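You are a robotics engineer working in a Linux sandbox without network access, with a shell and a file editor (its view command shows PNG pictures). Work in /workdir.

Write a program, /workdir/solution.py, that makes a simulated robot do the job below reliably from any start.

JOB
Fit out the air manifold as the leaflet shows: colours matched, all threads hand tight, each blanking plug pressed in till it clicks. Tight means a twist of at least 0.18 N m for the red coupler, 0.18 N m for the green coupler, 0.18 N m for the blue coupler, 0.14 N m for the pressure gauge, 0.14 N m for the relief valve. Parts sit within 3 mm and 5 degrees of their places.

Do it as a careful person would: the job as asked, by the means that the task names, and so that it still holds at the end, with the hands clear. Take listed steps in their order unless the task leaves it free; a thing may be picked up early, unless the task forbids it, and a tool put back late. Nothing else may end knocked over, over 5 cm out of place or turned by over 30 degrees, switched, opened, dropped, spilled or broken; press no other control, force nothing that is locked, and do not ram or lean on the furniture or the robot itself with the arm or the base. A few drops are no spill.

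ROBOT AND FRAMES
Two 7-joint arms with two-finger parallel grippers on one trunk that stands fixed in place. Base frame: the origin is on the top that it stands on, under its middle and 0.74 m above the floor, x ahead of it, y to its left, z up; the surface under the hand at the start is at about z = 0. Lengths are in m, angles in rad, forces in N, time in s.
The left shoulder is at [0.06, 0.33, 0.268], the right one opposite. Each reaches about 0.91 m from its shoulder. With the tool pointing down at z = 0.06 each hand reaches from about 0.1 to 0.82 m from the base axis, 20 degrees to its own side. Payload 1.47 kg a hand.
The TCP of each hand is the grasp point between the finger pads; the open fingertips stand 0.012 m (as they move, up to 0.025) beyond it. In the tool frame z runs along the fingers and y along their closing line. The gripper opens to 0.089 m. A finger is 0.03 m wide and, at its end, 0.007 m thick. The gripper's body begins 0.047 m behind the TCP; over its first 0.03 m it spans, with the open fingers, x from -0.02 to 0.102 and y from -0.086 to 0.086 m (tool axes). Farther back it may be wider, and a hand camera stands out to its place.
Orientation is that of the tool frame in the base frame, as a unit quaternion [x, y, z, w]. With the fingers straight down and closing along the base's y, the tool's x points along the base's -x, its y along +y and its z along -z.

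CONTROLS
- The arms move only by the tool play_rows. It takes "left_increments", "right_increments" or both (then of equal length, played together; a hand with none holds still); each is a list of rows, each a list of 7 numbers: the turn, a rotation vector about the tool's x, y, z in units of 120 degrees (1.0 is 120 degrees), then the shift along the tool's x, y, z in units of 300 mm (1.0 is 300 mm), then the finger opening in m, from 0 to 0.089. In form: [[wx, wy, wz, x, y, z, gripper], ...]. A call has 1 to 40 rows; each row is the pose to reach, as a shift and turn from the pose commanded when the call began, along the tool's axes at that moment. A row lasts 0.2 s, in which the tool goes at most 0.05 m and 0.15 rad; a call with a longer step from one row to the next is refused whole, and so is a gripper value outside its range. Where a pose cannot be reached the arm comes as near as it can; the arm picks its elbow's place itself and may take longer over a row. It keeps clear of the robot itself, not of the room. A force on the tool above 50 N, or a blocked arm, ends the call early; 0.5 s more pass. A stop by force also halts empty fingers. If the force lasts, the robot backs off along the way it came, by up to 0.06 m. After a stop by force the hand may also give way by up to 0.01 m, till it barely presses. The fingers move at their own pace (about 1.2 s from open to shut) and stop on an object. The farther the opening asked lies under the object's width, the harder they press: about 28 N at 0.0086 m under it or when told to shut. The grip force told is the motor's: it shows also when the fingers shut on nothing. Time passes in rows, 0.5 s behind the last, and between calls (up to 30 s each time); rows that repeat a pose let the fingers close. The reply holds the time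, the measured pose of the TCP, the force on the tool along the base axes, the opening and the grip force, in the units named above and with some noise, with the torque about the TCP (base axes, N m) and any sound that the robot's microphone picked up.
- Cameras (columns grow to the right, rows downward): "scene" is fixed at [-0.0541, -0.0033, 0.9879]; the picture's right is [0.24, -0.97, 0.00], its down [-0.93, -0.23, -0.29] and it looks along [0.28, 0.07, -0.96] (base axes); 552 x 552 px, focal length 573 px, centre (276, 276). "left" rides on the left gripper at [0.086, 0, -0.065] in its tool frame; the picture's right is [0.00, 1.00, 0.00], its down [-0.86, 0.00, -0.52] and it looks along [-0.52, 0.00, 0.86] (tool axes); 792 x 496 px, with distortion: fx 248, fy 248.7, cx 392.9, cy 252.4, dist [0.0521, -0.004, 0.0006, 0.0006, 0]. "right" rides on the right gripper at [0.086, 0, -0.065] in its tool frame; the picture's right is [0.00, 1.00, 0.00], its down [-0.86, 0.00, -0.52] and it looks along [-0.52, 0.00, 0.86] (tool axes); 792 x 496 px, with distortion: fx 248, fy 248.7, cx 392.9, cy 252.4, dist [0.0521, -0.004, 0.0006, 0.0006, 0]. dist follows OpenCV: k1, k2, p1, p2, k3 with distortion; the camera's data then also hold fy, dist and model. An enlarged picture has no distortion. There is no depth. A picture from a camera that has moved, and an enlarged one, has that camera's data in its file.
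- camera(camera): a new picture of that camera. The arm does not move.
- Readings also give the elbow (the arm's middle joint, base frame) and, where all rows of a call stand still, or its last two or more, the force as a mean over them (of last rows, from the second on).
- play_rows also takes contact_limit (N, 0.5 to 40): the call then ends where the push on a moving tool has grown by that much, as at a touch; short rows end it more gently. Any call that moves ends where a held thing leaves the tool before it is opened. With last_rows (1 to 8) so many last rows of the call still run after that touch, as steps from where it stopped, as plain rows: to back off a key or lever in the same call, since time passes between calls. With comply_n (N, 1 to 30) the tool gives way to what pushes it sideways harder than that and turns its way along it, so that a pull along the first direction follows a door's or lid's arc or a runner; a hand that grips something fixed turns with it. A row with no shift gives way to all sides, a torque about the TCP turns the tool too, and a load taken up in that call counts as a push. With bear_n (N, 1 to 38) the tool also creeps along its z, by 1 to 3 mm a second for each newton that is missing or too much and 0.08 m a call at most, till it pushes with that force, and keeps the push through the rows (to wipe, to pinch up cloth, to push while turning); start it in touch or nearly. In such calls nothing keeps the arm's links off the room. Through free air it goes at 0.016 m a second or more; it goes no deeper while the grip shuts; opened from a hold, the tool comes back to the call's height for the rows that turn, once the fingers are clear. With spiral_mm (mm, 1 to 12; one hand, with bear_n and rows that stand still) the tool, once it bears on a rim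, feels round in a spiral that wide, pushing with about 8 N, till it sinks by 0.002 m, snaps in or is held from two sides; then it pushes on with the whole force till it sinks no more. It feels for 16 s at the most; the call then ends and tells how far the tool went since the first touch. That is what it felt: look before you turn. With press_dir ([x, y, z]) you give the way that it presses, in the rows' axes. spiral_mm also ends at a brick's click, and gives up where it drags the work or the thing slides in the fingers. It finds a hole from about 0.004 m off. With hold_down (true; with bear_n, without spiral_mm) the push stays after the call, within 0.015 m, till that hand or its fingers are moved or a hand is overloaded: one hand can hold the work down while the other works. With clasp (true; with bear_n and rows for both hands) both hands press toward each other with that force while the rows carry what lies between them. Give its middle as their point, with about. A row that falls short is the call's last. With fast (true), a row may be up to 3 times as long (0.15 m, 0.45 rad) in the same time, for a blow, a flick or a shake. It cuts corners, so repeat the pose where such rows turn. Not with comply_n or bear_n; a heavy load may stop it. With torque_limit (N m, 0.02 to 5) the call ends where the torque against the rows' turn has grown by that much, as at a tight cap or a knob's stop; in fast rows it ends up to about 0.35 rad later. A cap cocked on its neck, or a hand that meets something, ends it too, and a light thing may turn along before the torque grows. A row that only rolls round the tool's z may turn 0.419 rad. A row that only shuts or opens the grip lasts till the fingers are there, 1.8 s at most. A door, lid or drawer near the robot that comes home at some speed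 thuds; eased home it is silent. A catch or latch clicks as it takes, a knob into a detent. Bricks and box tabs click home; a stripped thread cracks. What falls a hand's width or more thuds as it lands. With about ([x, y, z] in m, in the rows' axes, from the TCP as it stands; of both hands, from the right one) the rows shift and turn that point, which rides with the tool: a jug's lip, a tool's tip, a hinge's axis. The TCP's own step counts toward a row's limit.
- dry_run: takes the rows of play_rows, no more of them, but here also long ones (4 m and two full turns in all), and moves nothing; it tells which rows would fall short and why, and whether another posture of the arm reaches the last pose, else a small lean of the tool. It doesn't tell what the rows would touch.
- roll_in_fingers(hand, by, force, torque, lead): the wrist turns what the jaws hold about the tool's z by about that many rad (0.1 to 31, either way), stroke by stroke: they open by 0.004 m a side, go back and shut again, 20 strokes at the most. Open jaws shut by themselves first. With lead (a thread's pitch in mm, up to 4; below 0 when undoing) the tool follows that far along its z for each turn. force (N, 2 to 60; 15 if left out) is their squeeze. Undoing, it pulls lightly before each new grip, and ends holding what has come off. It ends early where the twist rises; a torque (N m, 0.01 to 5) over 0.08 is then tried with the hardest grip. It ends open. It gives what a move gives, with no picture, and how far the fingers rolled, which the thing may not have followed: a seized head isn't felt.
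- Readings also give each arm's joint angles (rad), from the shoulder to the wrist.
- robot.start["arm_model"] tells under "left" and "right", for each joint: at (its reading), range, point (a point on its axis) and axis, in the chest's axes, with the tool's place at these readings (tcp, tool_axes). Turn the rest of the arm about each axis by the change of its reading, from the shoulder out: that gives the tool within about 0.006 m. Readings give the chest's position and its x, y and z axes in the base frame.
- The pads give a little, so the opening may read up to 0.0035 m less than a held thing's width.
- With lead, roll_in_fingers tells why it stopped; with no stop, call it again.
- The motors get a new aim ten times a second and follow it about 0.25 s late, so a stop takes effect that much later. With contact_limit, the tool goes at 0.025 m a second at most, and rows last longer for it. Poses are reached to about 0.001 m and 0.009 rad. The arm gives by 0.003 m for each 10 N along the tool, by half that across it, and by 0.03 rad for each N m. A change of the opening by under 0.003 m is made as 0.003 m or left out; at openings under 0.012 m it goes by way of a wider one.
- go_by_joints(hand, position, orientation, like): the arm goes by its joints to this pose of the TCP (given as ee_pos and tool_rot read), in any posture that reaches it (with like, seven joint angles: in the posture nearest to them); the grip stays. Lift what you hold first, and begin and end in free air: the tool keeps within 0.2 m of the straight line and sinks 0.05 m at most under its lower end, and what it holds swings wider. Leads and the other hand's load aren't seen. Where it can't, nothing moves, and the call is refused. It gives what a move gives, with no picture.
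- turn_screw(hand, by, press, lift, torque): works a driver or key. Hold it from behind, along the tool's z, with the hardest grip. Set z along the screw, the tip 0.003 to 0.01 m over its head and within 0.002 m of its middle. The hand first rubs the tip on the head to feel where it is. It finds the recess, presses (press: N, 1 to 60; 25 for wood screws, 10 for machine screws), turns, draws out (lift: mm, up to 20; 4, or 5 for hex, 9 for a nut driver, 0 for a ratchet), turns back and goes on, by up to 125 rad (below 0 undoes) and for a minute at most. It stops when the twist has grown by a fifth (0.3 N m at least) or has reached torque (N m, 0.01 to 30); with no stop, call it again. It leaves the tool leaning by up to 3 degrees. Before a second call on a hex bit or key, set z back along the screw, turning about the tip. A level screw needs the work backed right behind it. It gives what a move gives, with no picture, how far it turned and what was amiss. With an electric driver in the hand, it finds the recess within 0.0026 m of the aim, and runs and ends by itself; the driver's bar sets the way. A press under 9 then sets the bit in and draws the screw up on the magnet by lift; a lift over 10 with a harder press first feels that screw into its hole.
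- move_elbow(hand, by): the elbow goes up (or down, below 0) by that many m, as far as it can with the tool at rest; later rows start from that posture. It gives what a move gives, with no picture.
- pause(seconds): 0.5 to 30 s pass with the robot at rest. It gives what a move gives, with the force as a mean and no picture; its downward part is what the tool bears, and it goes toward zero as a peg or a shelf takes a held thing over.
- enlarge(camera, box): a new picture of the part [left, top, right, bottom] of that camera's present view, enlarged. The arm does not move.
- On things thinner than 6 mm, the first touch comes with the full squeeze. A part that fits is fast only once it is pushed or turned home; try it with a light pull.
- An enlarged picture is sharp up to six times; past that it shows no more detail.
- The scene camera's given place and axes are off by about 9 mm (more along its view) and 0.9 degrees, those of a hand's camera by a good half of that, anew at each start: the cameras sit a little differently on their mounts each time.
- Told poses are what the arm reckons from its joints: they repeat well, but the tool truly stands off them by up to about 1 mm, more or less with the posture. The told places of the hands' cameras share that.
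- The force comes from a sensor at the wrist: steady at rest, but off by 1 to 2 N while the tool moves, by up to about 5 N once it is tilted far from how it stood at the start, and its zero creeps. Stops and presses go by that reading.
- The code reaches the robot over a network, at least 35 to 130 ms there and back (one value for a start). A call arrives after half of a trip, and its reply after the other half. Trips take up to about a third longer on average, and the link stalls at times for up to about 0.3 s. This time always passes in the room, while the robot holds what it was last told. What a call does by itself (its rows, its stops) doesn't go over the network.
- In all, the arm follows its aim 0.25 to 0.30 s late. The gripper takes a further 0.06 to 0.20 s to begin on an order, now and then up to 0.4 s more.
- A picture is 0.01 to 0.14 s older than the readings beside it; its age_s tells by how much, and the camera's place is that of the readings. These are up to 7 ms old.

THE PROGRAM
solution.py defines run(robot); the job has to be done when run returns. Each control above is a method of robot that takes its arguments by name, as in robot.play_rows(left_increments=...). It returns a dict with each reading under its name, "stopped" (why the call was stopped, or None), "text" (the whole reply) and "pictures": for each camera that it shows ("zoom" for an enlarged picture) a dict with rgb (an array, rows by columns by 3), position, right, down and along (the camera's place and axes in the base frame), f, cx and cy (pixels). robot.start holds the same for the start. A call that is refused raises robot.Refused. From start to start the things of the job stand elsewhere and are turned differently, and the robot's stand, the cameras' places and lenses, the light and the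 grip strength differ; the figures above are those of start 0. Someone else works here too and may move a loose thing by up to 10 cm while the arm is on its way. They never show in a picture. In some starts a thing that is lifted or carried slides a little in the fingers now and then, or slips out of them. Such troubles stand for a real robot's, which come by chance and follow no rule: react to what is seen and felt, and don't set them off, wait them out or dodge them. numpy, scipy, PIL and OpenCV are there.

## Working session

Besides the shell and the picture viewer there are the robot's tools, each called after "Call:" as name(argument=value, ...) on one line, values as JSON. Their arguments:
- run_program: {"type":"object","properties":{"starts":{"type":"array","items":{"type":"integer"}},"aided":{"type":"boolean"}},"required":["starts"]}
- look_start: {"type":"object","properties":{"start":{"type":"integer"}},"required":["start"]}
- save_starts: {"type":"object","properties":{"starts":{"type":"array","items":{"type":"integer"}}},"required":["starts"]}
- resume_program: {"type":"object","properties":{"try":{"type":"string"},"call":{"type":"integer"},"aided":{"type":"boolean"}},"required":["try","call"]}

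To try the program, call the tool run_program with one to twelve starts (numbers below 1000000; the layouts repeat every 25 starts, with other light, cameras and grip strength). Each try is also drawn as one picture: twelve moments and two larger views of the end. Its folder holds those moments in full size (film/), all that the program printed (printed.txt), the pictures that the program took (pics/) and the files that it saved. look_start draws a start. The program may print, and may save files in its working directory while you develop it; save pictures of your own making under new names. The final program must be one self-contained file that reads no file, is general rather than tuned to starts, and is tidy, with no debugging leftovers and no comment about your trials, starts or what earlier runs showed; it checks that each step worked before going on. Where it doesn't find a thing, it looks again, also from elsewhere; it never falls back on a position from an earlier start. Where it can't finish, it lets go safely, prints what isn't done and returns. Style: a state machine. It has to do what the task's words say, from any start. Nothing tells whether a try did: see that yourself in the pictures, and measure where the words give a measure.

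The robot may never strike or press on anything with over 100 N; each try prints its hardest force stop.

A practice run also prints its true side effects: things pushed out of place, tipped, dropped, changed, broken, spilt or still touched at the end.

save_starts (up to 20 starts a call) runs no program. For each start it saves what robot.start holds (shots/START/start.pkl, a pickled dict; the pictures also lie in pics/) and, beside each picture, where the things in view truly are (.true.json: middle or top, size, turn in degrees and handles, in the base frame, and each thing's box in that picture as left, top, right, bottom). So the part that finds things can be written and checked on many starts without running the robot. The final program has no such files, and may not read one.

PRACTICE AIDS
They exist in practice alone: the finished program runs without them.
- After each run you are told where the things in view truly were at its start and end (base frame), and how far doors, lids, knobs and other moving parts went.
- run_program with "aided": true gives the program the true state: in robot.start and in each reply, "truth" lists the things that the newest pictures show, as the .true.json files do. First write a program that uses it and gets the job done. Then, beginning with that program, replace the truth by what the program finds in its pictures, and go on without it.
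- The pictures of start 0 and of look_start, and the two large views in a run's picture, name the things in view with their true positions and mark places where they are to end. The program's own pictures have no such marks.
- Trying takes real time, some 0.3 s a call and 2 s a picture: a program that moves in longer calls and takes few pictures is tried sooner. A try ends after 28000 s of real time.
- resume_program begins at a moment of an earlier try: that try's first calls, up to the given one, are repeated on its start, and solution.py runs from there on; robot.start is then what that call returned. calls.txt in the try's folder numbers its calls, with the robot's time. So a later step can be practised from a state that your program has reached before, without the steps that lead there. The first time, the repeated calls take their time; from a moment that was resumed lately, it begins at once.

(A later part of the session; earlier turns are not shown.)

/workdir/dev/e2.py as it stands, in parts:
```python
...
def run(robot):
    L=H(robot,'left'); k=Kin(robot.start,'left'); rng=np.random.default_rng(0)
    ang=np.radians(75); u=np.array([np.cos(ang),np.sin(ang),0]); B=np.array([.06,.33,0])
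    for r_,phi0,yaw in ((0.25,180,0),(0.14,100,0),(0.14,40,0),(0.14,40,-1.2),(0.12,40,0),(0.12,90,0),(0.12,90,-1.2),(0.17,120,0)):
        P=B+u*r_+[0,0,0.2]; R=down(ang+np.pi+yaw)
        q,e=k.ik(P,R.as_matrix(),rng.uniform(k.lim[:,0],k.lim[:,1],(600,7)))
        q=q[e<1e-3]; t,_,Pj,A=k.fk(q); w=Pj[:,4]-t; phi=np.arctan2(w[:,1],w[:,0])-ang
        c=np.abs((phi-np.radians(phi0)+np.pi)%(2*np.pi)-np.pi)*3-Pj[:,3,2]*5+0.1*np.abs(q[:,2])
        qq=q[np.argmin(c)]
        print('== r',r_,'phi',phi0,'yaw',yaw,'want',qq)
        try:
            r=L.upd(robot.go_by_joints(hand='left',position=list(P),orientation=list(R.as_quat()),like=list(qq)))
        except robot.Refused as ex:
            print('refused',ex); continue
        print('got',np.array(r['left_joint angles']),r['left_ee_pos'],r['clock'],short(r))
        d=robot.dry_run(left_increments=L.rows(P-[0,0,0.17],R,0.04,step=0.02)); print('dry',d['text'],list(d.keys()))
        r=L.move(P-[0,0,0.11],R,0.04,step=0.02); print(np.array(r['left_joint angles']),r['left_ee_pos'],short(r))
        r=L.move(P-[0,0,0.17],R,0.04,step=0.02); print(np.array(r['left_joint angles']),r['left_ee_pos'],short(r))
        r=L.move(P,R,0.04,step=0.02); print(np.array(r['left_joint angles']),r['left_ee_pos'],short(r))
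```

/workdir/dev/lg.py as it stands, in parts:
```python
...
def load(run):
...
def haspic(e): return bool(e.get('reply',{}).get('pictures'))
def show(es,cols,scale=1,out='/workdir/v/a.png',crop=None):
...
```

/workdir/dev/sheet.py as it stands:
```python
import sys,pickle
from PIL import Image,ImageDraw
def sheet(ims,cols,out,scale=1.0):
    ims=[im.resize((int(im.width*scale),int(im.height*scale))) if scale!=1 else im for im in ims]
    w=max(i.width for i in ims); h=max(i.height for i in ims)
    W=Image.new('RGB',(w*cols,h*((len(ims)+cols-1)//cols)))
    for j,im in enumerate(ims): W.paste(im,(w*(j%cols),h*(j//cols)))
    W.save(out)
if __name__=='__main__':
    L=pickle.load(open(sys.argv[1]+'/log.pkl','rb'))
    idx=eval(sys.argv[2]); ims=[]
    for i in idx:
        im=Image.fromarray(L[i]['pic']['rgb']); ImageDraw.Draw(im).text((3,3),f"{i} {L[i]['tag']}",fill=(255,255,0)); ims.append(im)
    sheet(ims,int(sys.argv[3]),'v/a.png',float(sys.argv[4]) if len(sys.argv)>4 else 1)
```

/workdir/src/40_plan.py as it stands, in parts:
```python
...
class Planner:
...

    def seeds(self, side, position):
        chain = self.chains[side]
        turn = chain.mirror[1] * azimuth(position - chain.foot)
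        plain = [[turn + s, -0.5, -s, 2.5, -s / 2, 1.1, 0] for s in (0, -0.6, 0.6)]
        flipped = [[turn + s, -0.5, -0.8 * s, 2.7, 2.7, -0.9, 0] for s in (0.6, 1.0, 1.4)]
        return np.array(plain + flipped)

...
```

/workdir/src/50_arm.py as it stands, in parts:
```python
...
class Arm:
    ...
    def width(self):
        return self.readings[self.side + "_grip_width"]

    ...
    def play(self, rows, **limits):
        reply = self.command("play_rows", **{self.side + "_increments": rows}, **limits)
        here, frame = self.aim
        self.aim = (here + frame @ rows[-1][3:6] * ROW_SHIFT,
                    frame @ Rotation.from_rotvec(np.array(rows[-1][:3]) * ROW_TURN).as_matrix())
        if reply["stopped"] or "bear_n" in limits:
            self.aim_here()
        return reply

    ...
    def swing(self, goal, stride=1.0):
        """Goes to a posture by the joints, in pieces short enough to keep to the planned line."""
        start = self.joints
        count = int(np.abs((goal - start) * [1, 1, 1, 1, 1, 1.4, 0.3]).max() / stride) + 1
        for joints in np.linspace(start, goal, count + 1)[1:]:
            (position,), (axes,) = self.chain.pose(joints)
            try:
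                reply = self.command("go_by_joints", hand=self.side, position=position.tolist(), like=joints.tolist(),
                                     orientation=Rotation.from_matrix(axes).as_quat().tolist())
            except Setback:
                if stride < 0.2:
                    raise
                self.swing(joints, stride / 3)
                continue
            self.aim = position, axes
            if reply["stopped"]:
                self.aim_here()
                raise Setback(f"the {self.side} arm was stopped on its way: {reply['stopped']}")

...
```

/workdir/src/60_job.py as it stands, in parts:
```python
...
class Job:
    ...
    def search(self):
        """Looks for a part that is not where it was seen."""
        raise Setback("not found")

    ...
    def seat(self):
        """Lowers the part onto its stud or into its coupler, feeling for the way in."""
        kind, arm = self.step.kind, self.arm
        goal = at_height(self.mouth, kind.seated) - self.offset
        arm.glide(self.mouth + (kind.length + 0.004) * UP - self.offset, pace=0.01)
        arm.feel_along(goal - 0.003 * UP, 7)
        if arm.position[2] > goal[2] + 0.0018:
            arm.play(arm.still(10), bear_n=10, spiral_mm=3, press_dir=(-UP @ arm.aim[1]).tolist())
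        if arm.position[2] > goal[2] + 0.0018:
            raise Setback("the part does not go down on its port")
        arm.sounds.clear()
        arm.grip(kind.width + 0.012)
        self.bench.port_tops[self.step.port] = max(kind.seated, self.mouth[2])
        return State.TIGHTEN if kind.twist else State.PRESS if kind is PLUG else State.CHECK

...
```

Call:
run_program(starts=[0,3,4], aided=true)

```text
start 0: the program ran to its end; ended at 867 s after 308 calls; force stops 0; side effects: none; picture: runs/021_start0/film.png
truly, at the start (base frame, m): sealing ring middle [0.263, 0.385, 0.015], turned -114.0 degrees; sealing ring middle [0.231, 0.312, 0.015], turned -114.0 degrees; sealing ring middle [0.212, -0.199, 0.015], turned -55.0 degrees; red coupler middle [0.291, 0.285, 0.028], turned -114.0 degrees; red blanking plug middle [0.352, 0.259, 0.027], turned -114.0 degrees; green coupler middle [0.266, -0.162, 0.028], turned -55.0 degrees; green blanking plug middle [0.321, -0.124, 0.027], turned -55.0 degrees; blue coupler middle [0.312, -0.227, 0.028], turned -55.0 degrees; blue blanking plug middle [0.366, -0.19, 0.027], turned -55.0 degrees; pressure gauge middle [0.366, 0.342, 0.024], turned -114.0 degrees; relief valve middle [0.258, -0.265, 0.029], turned -55.0 degrees; leaflet middle [0.562, 0.105, 0.133], turned -86.0 degrees; parts board middle [0.289, -0.195, 0.011], turned -55.0 degrees; parts board middle [0.307, 0.322, 0.011], turned -114.0 degrees
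truly, at the end (base frame, m): sealing ring middle [0.195, -0.041, 0.048], turned 139.0 degrees; sealing ring middle [0.194, 0.02, 0.048], turned -152.0 degrees; sealing ring middle [0.195, 0.082, 0.048], turned -32.0 degrees; red coupler middle [0.195, 0.082, 0.073], turned -137.0 degrees; red blanking plug middle [0.195, 0.082, 0.101], turned -138.0 degrees; green coupler middle [0.195, 0.02, 0.073], turned -14.0 degrees; green blanking plug middle [0.321, -0.124, 0.027], turned -55.0 degrees; blue coupler middle [0.195, -0.042, 0.073], turned -6.0 degrees; blue blanking plug middle [0.366, -0.19, 0.027], turned -55.0 degrees; pressure gauge middle [0.195, 0.155, 0.065], turned -146.0 degrees; relief valve middle [0.195, -0.105, 0.07], turned -53.0 degrees; parts board middle [0.308, 0.322, 0.011], turned -114.0 degrees; parts board middle [0.289, -0.195, 0.011], turned -55.0 degrees; leaflet middle [0.562, 0.105, 0.133], turned -86.0 degrees
left 18 0.11148982326573077 [-4.4295 -0.8485 -2.2936  4.5072  0.3519 -6.5635] Manifold(middle=array([0.1956, 0.0202, 0.    ]), along=array([0.0031, 1.    , 0.    ]))
right 18 0.158691884579076 [ 4.6614 -7.7355 -5.7088  5.7988 -0.4585  8.5696] Manifold(middle=array([0.1961, 0.0198, 0.    ]), along=array([0.002, 1.   , 0.   ]))
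found 11
[77] sealing ring on the red port: left flip=False lean=0.0 cost=0.6+0.4
sealing ring on the red port proud -0.53
[102] sealing ring on the green port: right flip=False lean=0.0 cost=1.1+0.4
sealing ring on the green port proud -0.83
[132] sealing ring on the blue port: left flip=False lean=-0.13 cost=1.9+2.0
sealing ring on the blue port proud -0.66
[155] coupler on the red port: left flip=False lean=0.0 cost=0.6+0.1
coupler on the red port proud -0.36
[179] coupler on the green port: right flip=False lean=0.0 cost=0.1+0.1
coupler on the green port proud -0.93
[205] coupler on the blue port: right flip=False lean=0.0 cost=0.2+0.1
coupler on the blue port proud -1.04
[230] pressure gauge on the gauge port: left flip=False lean=0.0 cost=1.4+0.6
pressure gauge on the gauge port proud -0.02
[255] relief valve on the valve port: left flip=False lean=0.0 cost=0.8+0.1
relief valve on the valve port proud -1.52
[282] blanking plug on the red port: left flip=False lean=0.0 cost=0.8+0.2
blanking plug on the red port: the left hand does not reach its goal
not done: blanking plug on the red port
not done: blanking plug on the green port
not done: blanking plug on the blue port

start 3: the program ran to its end; ended at 838 s after 328 calls; force stops 0; side effects: none; picture: runs/021_start3/film.png
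truly, at the start (base frame, m): sealing ring middle [0.26, 0.322, 0.015], turned -60.0 degrees; sealing ring middle [0.3, 0.253, 0.015], turned -60.0 degrees; sealing ring middle [0.179, -0.162, 0.015], turned -83.0 degrees; red coupler middle [0.357, 0.286, 0.028], turned -60.0 degrees; red blanking plug middle [0.414, 0.319, 0.027], turned -60.0 degrees; green coupler middle [0.245, -0.154, 0.028], turned -83.0 degrees; green blanking plug middle [0.31, -0.146, 0.026], turned -83.0 degrees; blue coupler middle [0.254, -0.233, 0.028], turned -83.0 degrees; blue blanking plug middle [0.319, -0.226, 0.026], turned -83.0 degrees; pressure gauge middle [0.355, 0.379, 0.024], turned -60.0 degrees; relief valve middle [0.188, -0.241, 0.029], turned -83.0 degrees; parts board middle [0.249, -0.194, 0.011], turned -83.0 degrees; leaflet middle [0.585, 0.041, 0.133], turned -91.0 degrees; parts board middle [0.337, 0.321, 0.011], turned -60.0 degrees
truly, at the end (base frame, m): sealing ring middle [0.195, -0.042, 0.048], turned -108.0 degrees; sealing ring middle [0.195, 0.082, 0.048], turned -24.0 degrees; sealing ring middle [0.195, 0.021, 0.048], turned -60.0 degrees; red coupler middle [0.195, 0.082, 0.073], turned -80.0 degrees; red blanking plug middle [0.195, 0.082, 0.101], turned -96.0 degrees; green coupler middle [0.195, 0.02, 0.073], turned -117.0 degrees; green blanking plug middle [0.195, 0.02, 0.101], turned -46.0 degrees; blue coupler middle [0.195, -0.042, 0.073], turned -44.0 degrees; blue blanking plug middle [0.319, -0.226, 0.026], turned -83.0 degrees; pressure gauge middle [0.195, 0.155, 0.065], turned -140.0 degrees; relief valve middle [0.195, -0.105, 0.07], turned -79.0 degrees; parts board middle [0.249, -0.194, 0.011], turned -83.0 degrees;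 parts board middle [0.337, 0.321, 0.011], turned -60.0 degrees; leaflet middle [0.585, 0.041, 0.133], turned -91.0 degrees; can of leak finder middle [0.605, 0.52, 0.103], turned -90.0 degrees
left 18 0.1070685863724061 [-2.7341 -0.538  -8.7202  2.6773 -7.884  -5.7254] Manifold(middle=array([0.1946, 0.0198, 0.    ]), along=array([-0.0006,  1.    ,  0.    ]))
right 18 0.08577518444053073 [  0.7698   1.5091  -0.2792  -5.3677  -1.3686 -13.1729] Manifold(middle=array([0.1941, 0.0198, 0.    ]), along=array([0.0017, 1.    , 0.    ]))
found 11
[77] sealing ring on the red port: left flip=False lean=0.0 cost=0.2+0.4
sealing ring on the red port proud -1.16
[98] sealing ring on the green port: left flip=False lean=0.0 cost=0.4+0.3
sealing ring on the green port proud -0.2
[120] sealing ring on the blue port: right flip=False lean=0.0 cost=1.1+0.4
sealing ring on the blue port proud -0.37
[147] coupler on the red port: left flip=False lean=0.0 cost=1.0+0.2
coupler on the red port proud -0.8
[173] coupler on the green port: right flip=False lean=0.0 cost=0.2+0.1
coupler on the green port proud 0.1
[197] coupler on the blue port: left flip=False lean=0.0 cost=0.7+0.1
coupler on the blue port proud -0.68
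[225] pressure gauge on the gauge port: left flip=False lean=0.0 cost=1.1+0.7
pressure gauge on the gauge port proud 0.42
[249] relief valve on the valve port: left flip=False lean=0.0 cost=0.7+0.1
relief valve on the valve port proud -1.9
[274] blanking plug on the red port: left flip=False lean=0.0 cost=2.1+0.1
blanking plug on the red port proud 0.02
[302] blanking plug on the green port: right flip=False lean=0.0 cost=0.1+0.1
blanking plug on the green port: the right hand does not reach its goal
not done: blanking plug on the green port
not done: blanking plug on the blue port

start 4: the program ran to its end; ended at 154 s after 141 calls; force stops 0; side effects: none; picture: runs/021_start4/film.png
truly, at the start (base frame, m): sealing ring middle [0.294, 0.309, 0.015], turned -91.0 degrees; sealing ring middle [0.292, 0.229, 0.015], turned -91.0 degrees; sealing ring middle [0.253, -0.16, 0.015], turned -113.0 degrees; red coupler middle [0.358, 0.228, 0.028], turned -91.0 degrees; red blanking plug middle [0.424, 0.227, 0.027], turned -91.0 degrees; green coupler middle [0.314, -0.186, 0.028], turned -113.0 degrees; green blanking plug middle [0.375, -0.212, 0.027], turned -113.0 degrees; blue coupler middle [0.283, -0.26, 0.028], turned -113.0 degrees; blue blanking plug middle [0.343, -0.285, 0.027], turned -113.0 degrees; pressure gauge middle [0.405, 0.309, 0.024], turned -91.0 degrees; relief valve middle [0.222, -0.234, 0.029], turned -113.0 degrees; parts board middle [0.298, -0.223, 0.011], turned -113.0 degrees; leaflet middle [0.576, 0.02, 0.133], turned -90.0 degrees; parts board middle [0.359, 0.268, 0.011], turned -91.0 degrees
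truly, at the end (base frame, m): sealing ring middle [0.195, -0.042, 0.048], turned -127.0 degrees; sealing ring middle [0.196, 0.082, 0.048], turned -115.0 degrees; sealing ring middle [0.196, 0.02, 0.048], turned -136.0 degrees; red coupler middle [0.358, 0.228, 0.028], turned -91.0 degrees; red blanking plug middle [0.424, 0.227, 0.027], turned -91.0 degrees; green coupler middle [0.314, -0.186, 0.028], turned -113.0 degrees; green blanking plug middle [0.375, -0.212, 0.027], turned -113.0 degrees; blue coupler middle [0.283, -0.26, 0.028], turned -113.0 degrees; blue blanking plug middle [0.343, -0.285, 0.027], turned -113.0 degrees; pressure gauge middle [0.405, 0.309, 0.024], turned -91.0 degrees; relief valve middle [0.222, -0.234, 0.029], turned -113.0 degrees; parts board middle [0.298, -0.223, 0.011], turned -113.0 degrees; leaflet middle [0.576, 0.02, 0.133], turned -90.0 degrees; parts board middle [0.359, 0.268, 0.011], turned -91.0 degrees
left 18 0.1849038876794518 [ 4.2127  0.7935  1.5769 -3.1513 -4.9003  5.6224] Manifold(middle=array([0.1949, 0.0203, 0.    ]), along=array([0.0033, 1.    , 0.    ]))
right 18 0.18142236739251227 [-8.1641  2.9683  4.7447  3.3089 -0.9111 -3.9154] Manifold(middle=array([0.1954, 0.0207, 0.    ]), along=array([0.0044, 1.    , 0.    ]))
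found 9
[76] sealing ring on the red port: left flip=False lean=0.0 cost=0.2+0.4
sealing ring on the red port proud -1.69
[97] sealing ring on the green port: right flip=False lean=0.0 cost=0.1+0.4
sealing ring on the green port proud -0.45
[119] sealing ring on the blue port: left flip=False lean=0.0 cost=0.6+0.4
sealing ring on the blue port proud -1.03
coupler on the red port: not found
not done: coupler on the red port
not done: coupler on the green port
not done: coupler on the blue port
not done: pressure gauge on the gauge port
not done: relief valve on the valve port
not done: blanking plug on the red port
not done: blanking plug on the green port
not done: blanking plug on the blue port
```

```bash
cd /workdir/dev && cat > calls.py <<'E'
from lg import *
import re
from scipy.spatial.transform import Rotation as R
np.set_printoptions(precision=1,suppress=True,linewidth=250)
log=load(sys.argv[1]); pat=sys.argv[2]; 
def short(r): return ' | '.join(l for l in r['text'].split('\n') if not l.startswith(('left','right','chest','clock')) or 'went' in l)
for e in log:
    if (re.fullmatch(r'\d+-\d+',pat) and int(pat.split('-')[0])<=e['n']<=int(pat.split('-')[1])) or re.search(pat,e['tag']):
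        kw=e['kw']; r=e.get('reply')
        if e['name'] in('enlarge','camera'):
            if len(sys.argv)>3: print(e['n'],e['name'],e['tag'])
            continue
        side=kw.get('hand') or ('left' if 'left_increments' in kw else 'right')
        k={a:b for a,b in kw.items() if a not in('hand','left_increments','right_increments','orientation','like','position','press_dir')}
        rows=kw.get(side+'_increments')
        print(e['n'],e['tag'][:12],side[0],e['name'][:6],k or '',(len(rows),np.array(rows[-1][3:6])*300,rows[-1][6]) if rows and 0 else (f'{len(rows)}r {np.array(rows[-1][3:6])*300}' if rows else ''),end=' ')
        if r is None: print('REFUSED',e['refused']); continue
        if side+'_ee_pos' in r: print('->',np.array(r[side+'_ee_pos'])*1e3,'F',np.array(r[side+'_force']),'w',round(r[side+'_grip_width']*1e3,1),'t',r['clock'],short(r).replace('the force on the tool changed by as much as was asked','CONTACT').split('; the commanded')[0][:170])
        else: print(short(r)[:150])
E
python3 calls.py 021_start3 'seat.*plug|press'; python3 calls.py 021_start0 'seat|tighten'
```

```text
226 grasp gauge  l play_r  1r [0 0 0] -> [195.3 -41.6 195.1] F [ 0.3 -0.5 -0.1] w 68.4 t 524.4 
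227 grasp gauge  l go_by_   -> [353.5 379.7 194.8] F [ 0.3 -0.4  0.1] w 68.4 t 527.4 
229 grasp gauge  l play_r  6r [ -0.5   0.3 112. ] -> [354.7 379.5  82.9] F [ 0.4 -0.4  0.2] w 68.4 t 529.3 
231 grasp gauge  l play_r  3r [-0.4 -0.3  4. ] -> [354.6 379.8  78.7] F [ 0.4 -0.6  0.1] w 68.4 t 530.7 
232 grasp gauge  l play_r {'contact_limit': 5} 11r [ 0.  0. 35.] -> [354.6 379.4  44.3] F [ 0.2 -0.3  0. ] w 68.4 t 533.6 
233 grasp gauge  l play_r  1r [0 0 0] -> [354.6 379.4  44.5] F [ 0.1 -0.6  0.8] w 49.3 t 535.0 
235 grasp gauge  l play_r  6r [ -0.  -0. -20.] -> [355.1 379.6  64.4] F [ 0.2 -0.2 -0.9] w 49.3 t 537.0 
236 grasp gauge  l play_r  9r [  -0.   -0. -131.] -> [354.2 379.  195.5] F [ 0.1 -0.6 -1. ] w 49.3 t 539.4 
237 carry gauge  l go_by_   -> [193.9 154.7 194.9] F [ 0.4 -0.2 -0.9] w 49.3 t 540.9 
238 carry gauge  l play_r  5r [-0. -0. 76.] -> [194.2 155.1 118.8] F [ 0.4 -0.5 -0.5] w 49.3 t 542.5 
241 seat gauge p l play_r  5r [-0.1  0.2 21. ] -> [194.4 155.   98.1] F [ 0.2 -0.3 -0.8] w 49.3 t 544.5 
242 seat gauge p l play_r {'contact_limit': 7} 8r [-0.   0.  11.5] -> [194.9 154.8  93. ] F [ 0.4  0.3 -1.1] w 49.3 t 546.0 stopped in row 4 (left hand): CONTACT
243 seat gauge p l play_r {'bear_n': 10, 'spiral_mm': 3} 10r [0 0 0] -> [194.7 156.5  88.8] F [ 0.1 -0.3  0.5] w 49.3 t 563.8 the left tool went since the first touch: [-0.0005, 0.0009, -0.0008] | stopped in row 10 (left hand): it sank and bears again, or is held from two sides
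244 seat gauge p l play_r  1r [0 0 0] -> [194.7 156.5  88.8] F [ 0.2 -0.5 -0.2] w 62.0 t 565.0 
245 tighten gaug l play_r  3r [-1.9  0.1 -0.7] -> [194.7 154.1  89.7] F [ 0.2 -0.3 -0.1] w 62.0 t 566.2 
246 tighten gaug l roll_i {'by': 31, 'lead': 1.337, 'torque': 0.23}  -> [194.9 154.9  86.7] F [ 0.  -0.6 -0.3] w 72.4 t 641.7 fingers rolled: 18.919 | strokes: 8 | stopped: the twist at the wrist rose to the torque asked for
247 check gauge  l play_r  4r [ -0.1  -0.6 -47.3] -> [194.6 155.1 134.4] F [ 0.2 -0.6 -0.1] w 62.5 t 643.1 
249 check gauge  l play_r  6r [ -0.1  -0.8 -61. ] -> [195.2 155.1 195.1] F [ 0.2 -0.6 -0.2] w 62.5 t 645.1 
291 seat red bla l play_r  5r [ 0.8 -0.6 21. ] -> [194.7  80.9 145. ] F [ 0.2  0.  -0.4] w 17.6 t 782.5 
292 seat red bla l play_r {'contact_limit': 7} 13r [ 0.   0.  20.5] -> [195.4  80.4 128.2] F [ 0.1 -0.2  0.8] w 17.6 t 785.7 stopped in row 12 (left hand): CONTACT
293 seat red bla l play_r  1r [0 0 0] -> [195.4  80.4 128.2] F [ 0.  -0.2 -0.1] w 29.7 t 786.9 
294 press red bl l play_r  3r [ -0.6   0.4 -26. ] -> [194.3  80.7 154.5] F [ 0.3 -0.1 -0.4] w 29.7 t 788.1 
295 press red bl l play_r  1r [0 0 0] -> [194.3  80.8 154.4] F [ 0.2 -0.2 -0.3] w 0.0 t 789.6 
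296 press red bl l play_r {'contact_limit': 4} 9r [ 0. -0. 12.] -> [195.   81.  145.7] F [ 0.1 -0.3  0.1] w 0.0 t 791.5 stopped in row 7 (left hand): CONTACT
297 press red bl l play_r {'bear_n': 30} 8r [0 0 0] -> [195.3  80.4 144.6] F [-7.7 11.3 30.4] w 0.0 t 793.8 heard: snap
298 press red bl l play_r  3r [-0.7  0.3 -9.6] -> [195.   80.8 144.6] F [0.7 1.7 6.2] w 0.0 t 795.0 
299 press red bl l play_r  3r [-0.2  0.1 -9.6] -> [193.7  81.8 151.1] F [ 0.  -0.3 -0.2] w 0.0 t 796.2 
319 seat green b r play_r  5r [ 0.4  0.  21. ] -> [194.3  19.5 144.8] F [ 0.   0.5 -0.1] w 17.6 t 821.0 
320 seat green b r play_r {'contact_limit': 7} 13r [ 0.   0.  20.5] -> [194.6  20.  141.6] F [0.  0.5 0.1] w 17.6 t 822.6 stopped in row 5 (right hand): CONTACT
321 seat green b r play_r {'bear_n': 10, 'spiral_mm': 3} 10r [0 0 0] -> [196.7  18.5 127.9] F [0.2 0.4 1.2] w 17.6 t 827.6 the right tool went since the first touch: [0.0022, -0.0015, -0.0136] | stopped in row 10 (right hand): it sank and bears again, or is held from two sides
322 seat green b r play_r  1r [0 0 0] -> [196.7  18.4 127.8] F [0.  0.5 0. ] w 29.7 t 828.9 
323 press green  r play_r  3r [ -2.5   0.5 -26.3] -> [194.9  20.2 154.1] F [0.1 0.5 0. ] w 29.7 t 830.3 
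324 press green  r play_r  1r [0 0 0] -> [194.9  20.1 154. ] F [ 0.   0.6 -0.1] w 0.0 t 831.7 
325 press green  r play_r {'contact_limit': 4} 9r [ 0. -0. 12.] -> [194.2  20.  146.1] F [-0.1  0.7  0. ] w 0.0 t 833.6 stopped in row 6 (right hand): CONTACT
326 press green  r play_r {'bear_n': 30} 8r [0 0 0] -> [194.8  21.1 145. ] F [ -5.6 -12.   30.2] w 0.0 t 835.9 heard: snap
327 press green  r play_r  3r [ 0.6  1.5 -9.2] -> [194.5  20.3 145. ] F [-2.2 -0.2  8.7] w 0.0 t 837.1 
328 press green  r play_r  3r [ 0.4  0.6 -9.2] -> [194.2  17.7 148.8] F [ 0.2  0.8 -0.1] w 0.0 t 838.4 
97 seat red sea l play_r  5r [-0.1  0.8 21. ] -> [194.7  82.2  85.6] F [-0.3 -0.3 -0.3] w 23.8 t 93.4 
98 seat red sea l play_r {'contact_limit': 7} 13r [ 0.  0. 20.] -> [195.2  81.5  68.6] F [0.2 0.  0.4] w 23.8 t 96.5 stopped in row 12 (left hand): CONTACT
99 seat red sea l play_r  1r [0 0 0] -> [195.2  81.5  68.5] F [ 0.1 -0.1  0.1] w 35.9 t 97.7 
126 seat green s r play_r  5r [ 0.1 -0.1 21. ] -> [195.9  19.9  85.3] F [0.2 0.2 0.5] w 23.8 t 135.0 
127 seat green s r play_r {'contact_limit': 7} 12r [ 0. -0. 20.] -> [195.6  20.1  80.7] F [ 0.5 -0.2  0.6] w 23.8 t 136.7 stopped in row 5 (right hand): CONTACT
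128 seat green s r play_r {'bear_n': 10, 'spiral_mm': 3} 10r [0 0 0] -> [193.5  20.4  67.3] F [0.7 0.1 0.4] w 23.8 t 144.5 the right tool went since the first touch: [-0.0018, 0.0002, -0.0016] | stopped in row 10 (right hand): it sank and bears again, or is held from two sides
129 seat green s r play_r  1r [0 0 0] -> [193.5  20.4  67.2] F [0.5 0.3 0.5] w 35.5 t 145.7 
150 seat blue se l play_r  5r [ 2.5  0.6 20.9] -> [195.5 -44.2  84.9] F [ 0.2 -0.3  0.1] w 23.0 t 174.4 
151 seat blue se l play_r {'contact_limit': 7} 12r [ 2.6  0.  19.8] -> [195.5 -45.7  69.1] F [ 0.3 -1.3  1.4] w 23.0 t 177.3 stopped in row 11 (left hand): CONTACT
152 seat blue se l play_r  1r [0 0 0] -> [195.4 -45.6  68.9] F [ 0.4 -0.1  0.4] w 35.5 t 178.5 
171 seat red cou l play_r  5r [-0.4  0.7 21. ] -> [195.1  81.8 100.9] F [ 0.1 -0.4 -1.2] w 26.9 t 205.0 
172 seat red cou l play_r {'contact_limit': 7} 8r [ 0.   0.  11.5] -> [195.1  81.4  92.3] F [0.1 0.1 0.5] w 26.9 t 206.9 stopped in row 6 (left hand): CONTACT
173 seat red cou l play_r  1r [0 0 0] -> [195.1  81.4  92.3] F [0.  0.2 0.2] w 38.6 t 208.1 
174 tighten red  l play_r  3r [-0.5 -0.4 -0.2] -> [196.   82.5  92.2] F [ 0.  -0.1  0.3] w 38.6 t 209.3 
175 tighten red  l roll_i {'by': 31, 'lead': 1.337, 'torque': 0.28}  -> [194.7  82.2  88.4] F [-0.8 -0.2  0.1] w 40.6 t 274.2 fingers rolled: 19.024 | strokes: 7
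176 tighten red  l roll_i {'by': 31, 'lead': 1.337, 'torque': 0.28}  -> [195.2  82.2  89.1] F [-0.1 -0.2  0.1] w 39.4 t 338.9 fingers rolled: 3.578 | strokes: 8 | stopped: the twist at the wrist rose to the torque asked for
197 seat green c r play_r  5r [-0.1 -0.3 21. ] -> [196.1  20.5 101.1] F [ 0.4  0.5 -0.6] w 26.1 t 367.7 
198 seat green c r play_r {'contact_limit': 7} 8r [-0.  -0.  11.5] -> [195.   21.   91.9] F [-0.5  0.1  0.6] w 26.1 t 369.9 stopped in row 8 (right hand): CONTACT
199 seat green c r play_r  1r [0 0 0] -> [195.   21.   91.9] F [0.1 0.1 0.3] w 39.4 t 371.1 
200 tighten gree r play_r  3r [-1.1  0.9 -0.6] -> [196.3  19.8  92.3] F [0.2 0.3 0.4] w 39.4 t 372.3 
201 tighten gree r roll_i {'by': 31, 'lead': 1.337, 'torque': 0.28}  -> [194.5  19.   88.3] F [ 0.5  0.2 -0.1] w 39.4 t 436.2 fingers rolled: 18.675 | strokes: 7
202 tighten gree r roll_i {'by': 31, 'lead': 1.337, 'torque': 0.28}  -> [194.6  19.3  88.5] F [0.5 0.4 0.2] w 39.4 t 456.5 fingers rolled: 0.017 | strokes: 2 | stopped: the twist at the wrist rose to the torque asked for
221 seat blue co r play_r  5r [ 0.1  0.2 21. ] -> [196.2 -41.7 100.9] F [-0.1  0.5 -0.1] w 26.1 t 480.9 
222 seat blue co r play_r {'contact_limit': 7} 8r [-0.   0.  11.5] -> [195.6 -41.1  95.7] F [-0.4  0.3  0.6] w 26.1 t 482.7 stopped in row 6 (right hand): CONTACT
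223 seat blue co r play_r {'bear_n': 10, 'spiral_mm': 3} 10r [0 0 0] -> [194.4 -40.4  91.8] F [-0.1  0.4  1.3] w 26.1 t 489.0 the right tool went since the first touch: [-0.0011, 0.0001, -0.0038] | stopped in row 10 (right hand): it sank and bears again, or is held from two sides
224 seat blue co r play_r  1r [0 0 0] -> [194.4 -40.4  91.8] F [0.4 0.6 0.9] w 39.4 t 490.0 
225 tighten blue r play_r  3r [-1.8  1.6 -0.7] -> [195.9 -42.2  92.6] F [0.4 0.4 0.5] w 39.4 t 491.2 
226 tighten blue r roll_i {'by': 31, 'lead': 1.337, 'torque': 0.28}  -> [195.1 -44.   89.9] F [0.9 0.4 0. ] w 39.4 t 567.6 fingers rolled: 19.373 | strokes: 8
227 tighten blue r roll_i {'by': 31, 'lead': 1.337, 'torque': 0.28}  -> [194.9 -43.7  89.8] F [0.5 0.5 0.3] w 39.4 t 579.9 fingers rolled: 0.017 | strokes: 2 | stopped: the twist at the wrist rose to the torque asked for
247 seat gauge p l play_r  5r [-0.2  0.9 21. ] -> [195.7 154.5  98.2] F [-0.1 -0.3 -1. ] w 49.9 t 605.6 
248 seat gauge p l play_r {'contact_limit': 7} 8r [ 0.  -0.  11.5] -> [195.  154.3  89.9] F [-0.9  1.1  2.2] w 49.9 t 607.5 stopped in row 6 (left hand): CONTACT
249 seat gauge p l play_r  1r [0 0 0] -> [196.1 154.3  89.8] F [-0.1 -0.2  0.2] w 61.6 t 608.7 
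250 tighten gaug l play_r  3r [-0.6 -0.5  0.4] -> [195.8 155.5  89.6] F [-0.5 -0.4  0.1] w 61.6 t 609.9 
251 tighten gaug l roll_i {'by': 31, 'lead': 1.337, 'torque': 0.23}  -> [195.  155.4  86.3] F [ 0.  -0.3 -0.1] w 73.7 t 678.3 fingers rolled: 18.675 | strokes: 7
252 tighten gaug l roll_i {'by': 31, 'lead': 1.337, 'torque': 0.23}  -> [194.9 155.7  86.2] F [0.  0.  0.1] w 73.7 t 699.9 fingers rolled: 0.017 | strokes: 2 | stopped: the twist at the wrist rose to the torque asked for
274 seat valve r l play_r  5r [-0.3  0.4 21. ] -> [ 196.  -104.7   96.9] F [ 0.2  0.3 -0.5] w 22.6 t 729.4 
275 seat valve r l play_r {'contact_limit': 7} 8r [-0.   0.  11.5] -> [ 195.2 -106.8   88.7] F [-0.5 -0.7  0.4] w 22.6 t 731.4 stopped in row 7 (left hand): CONTACT
276 seat valve r l play_r  1r [0 0 0] -> [ 195.2 -106.7   88.6] F [-0.2 -0.1  0. ] w 35.9 t 732.4 
277 tighten valv l play_r  3r [-1.9 -0.1  0.2] -> [ 195.5 -104.5   88.4] F [0.2 0.2 0.3] w 35.9 t 733.6 
278 tighten valv l roll_i {'by': 31, 'lead': 1.337, 'torque': 0.23}  -> [ 195.  -105.6   84.3] F [ 0.4 -0.1  0.3] w 34.7 t 795.4 fingers rolled: 18.151 | strokes: 7
279 tighten valv l roll_i {'by': 31, 'lead': 1.337, 'torque': 0.23}  -> [ 195.  -106.1   84.1] F [-0.1 -0.1  0.4] w 34.7 t 824.5 fingers rolled: 0.576 | strokes: 4 | stopped: the twist at the wrist rose to the torque asked for
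298 seat red bla l play_r  5r [ 1.3  0.2 21. ] -> [194.4  81.4 144.6] F [-0.2  0.3  0.5] w 17.9 t 849.0 
299 seat red bla l play_r {'contact_limit': 7} 13r [ 0.   0.  20.5] -> [194.6  81.7 139. ] F [-0.2  0.6  0.7] w 17.9 t 850.7 stopped in row 6 (left hand): CONTACT
300 seat red bla l play_r {'bear_n': 10, 'spiral_mm': 3} 10r [0 0 0] -> [194.2  82.4 127.6] F [-0.2  0.3  1.5] w 17.9 t 853.9 the left tool went since the first touch: [-0.0003, 0.0008, -0.0114] | stopped in row 10 (left hand): it sank and bears again, or is held from two sides
301 seat red bla l play_r  1r [0 0 0] -> [194.3  82.4 127.5] F [0.2 0.  0.3] w 29.6 t 855.1 
```

```bash
cd /workdir/dev && python3 -c "
from lg import *
log=load('021_start4')
show([e for e in log if e['tag'].startswith('survey') and haspic(e)],6,0.33)
"
```

```text
(no output)
```

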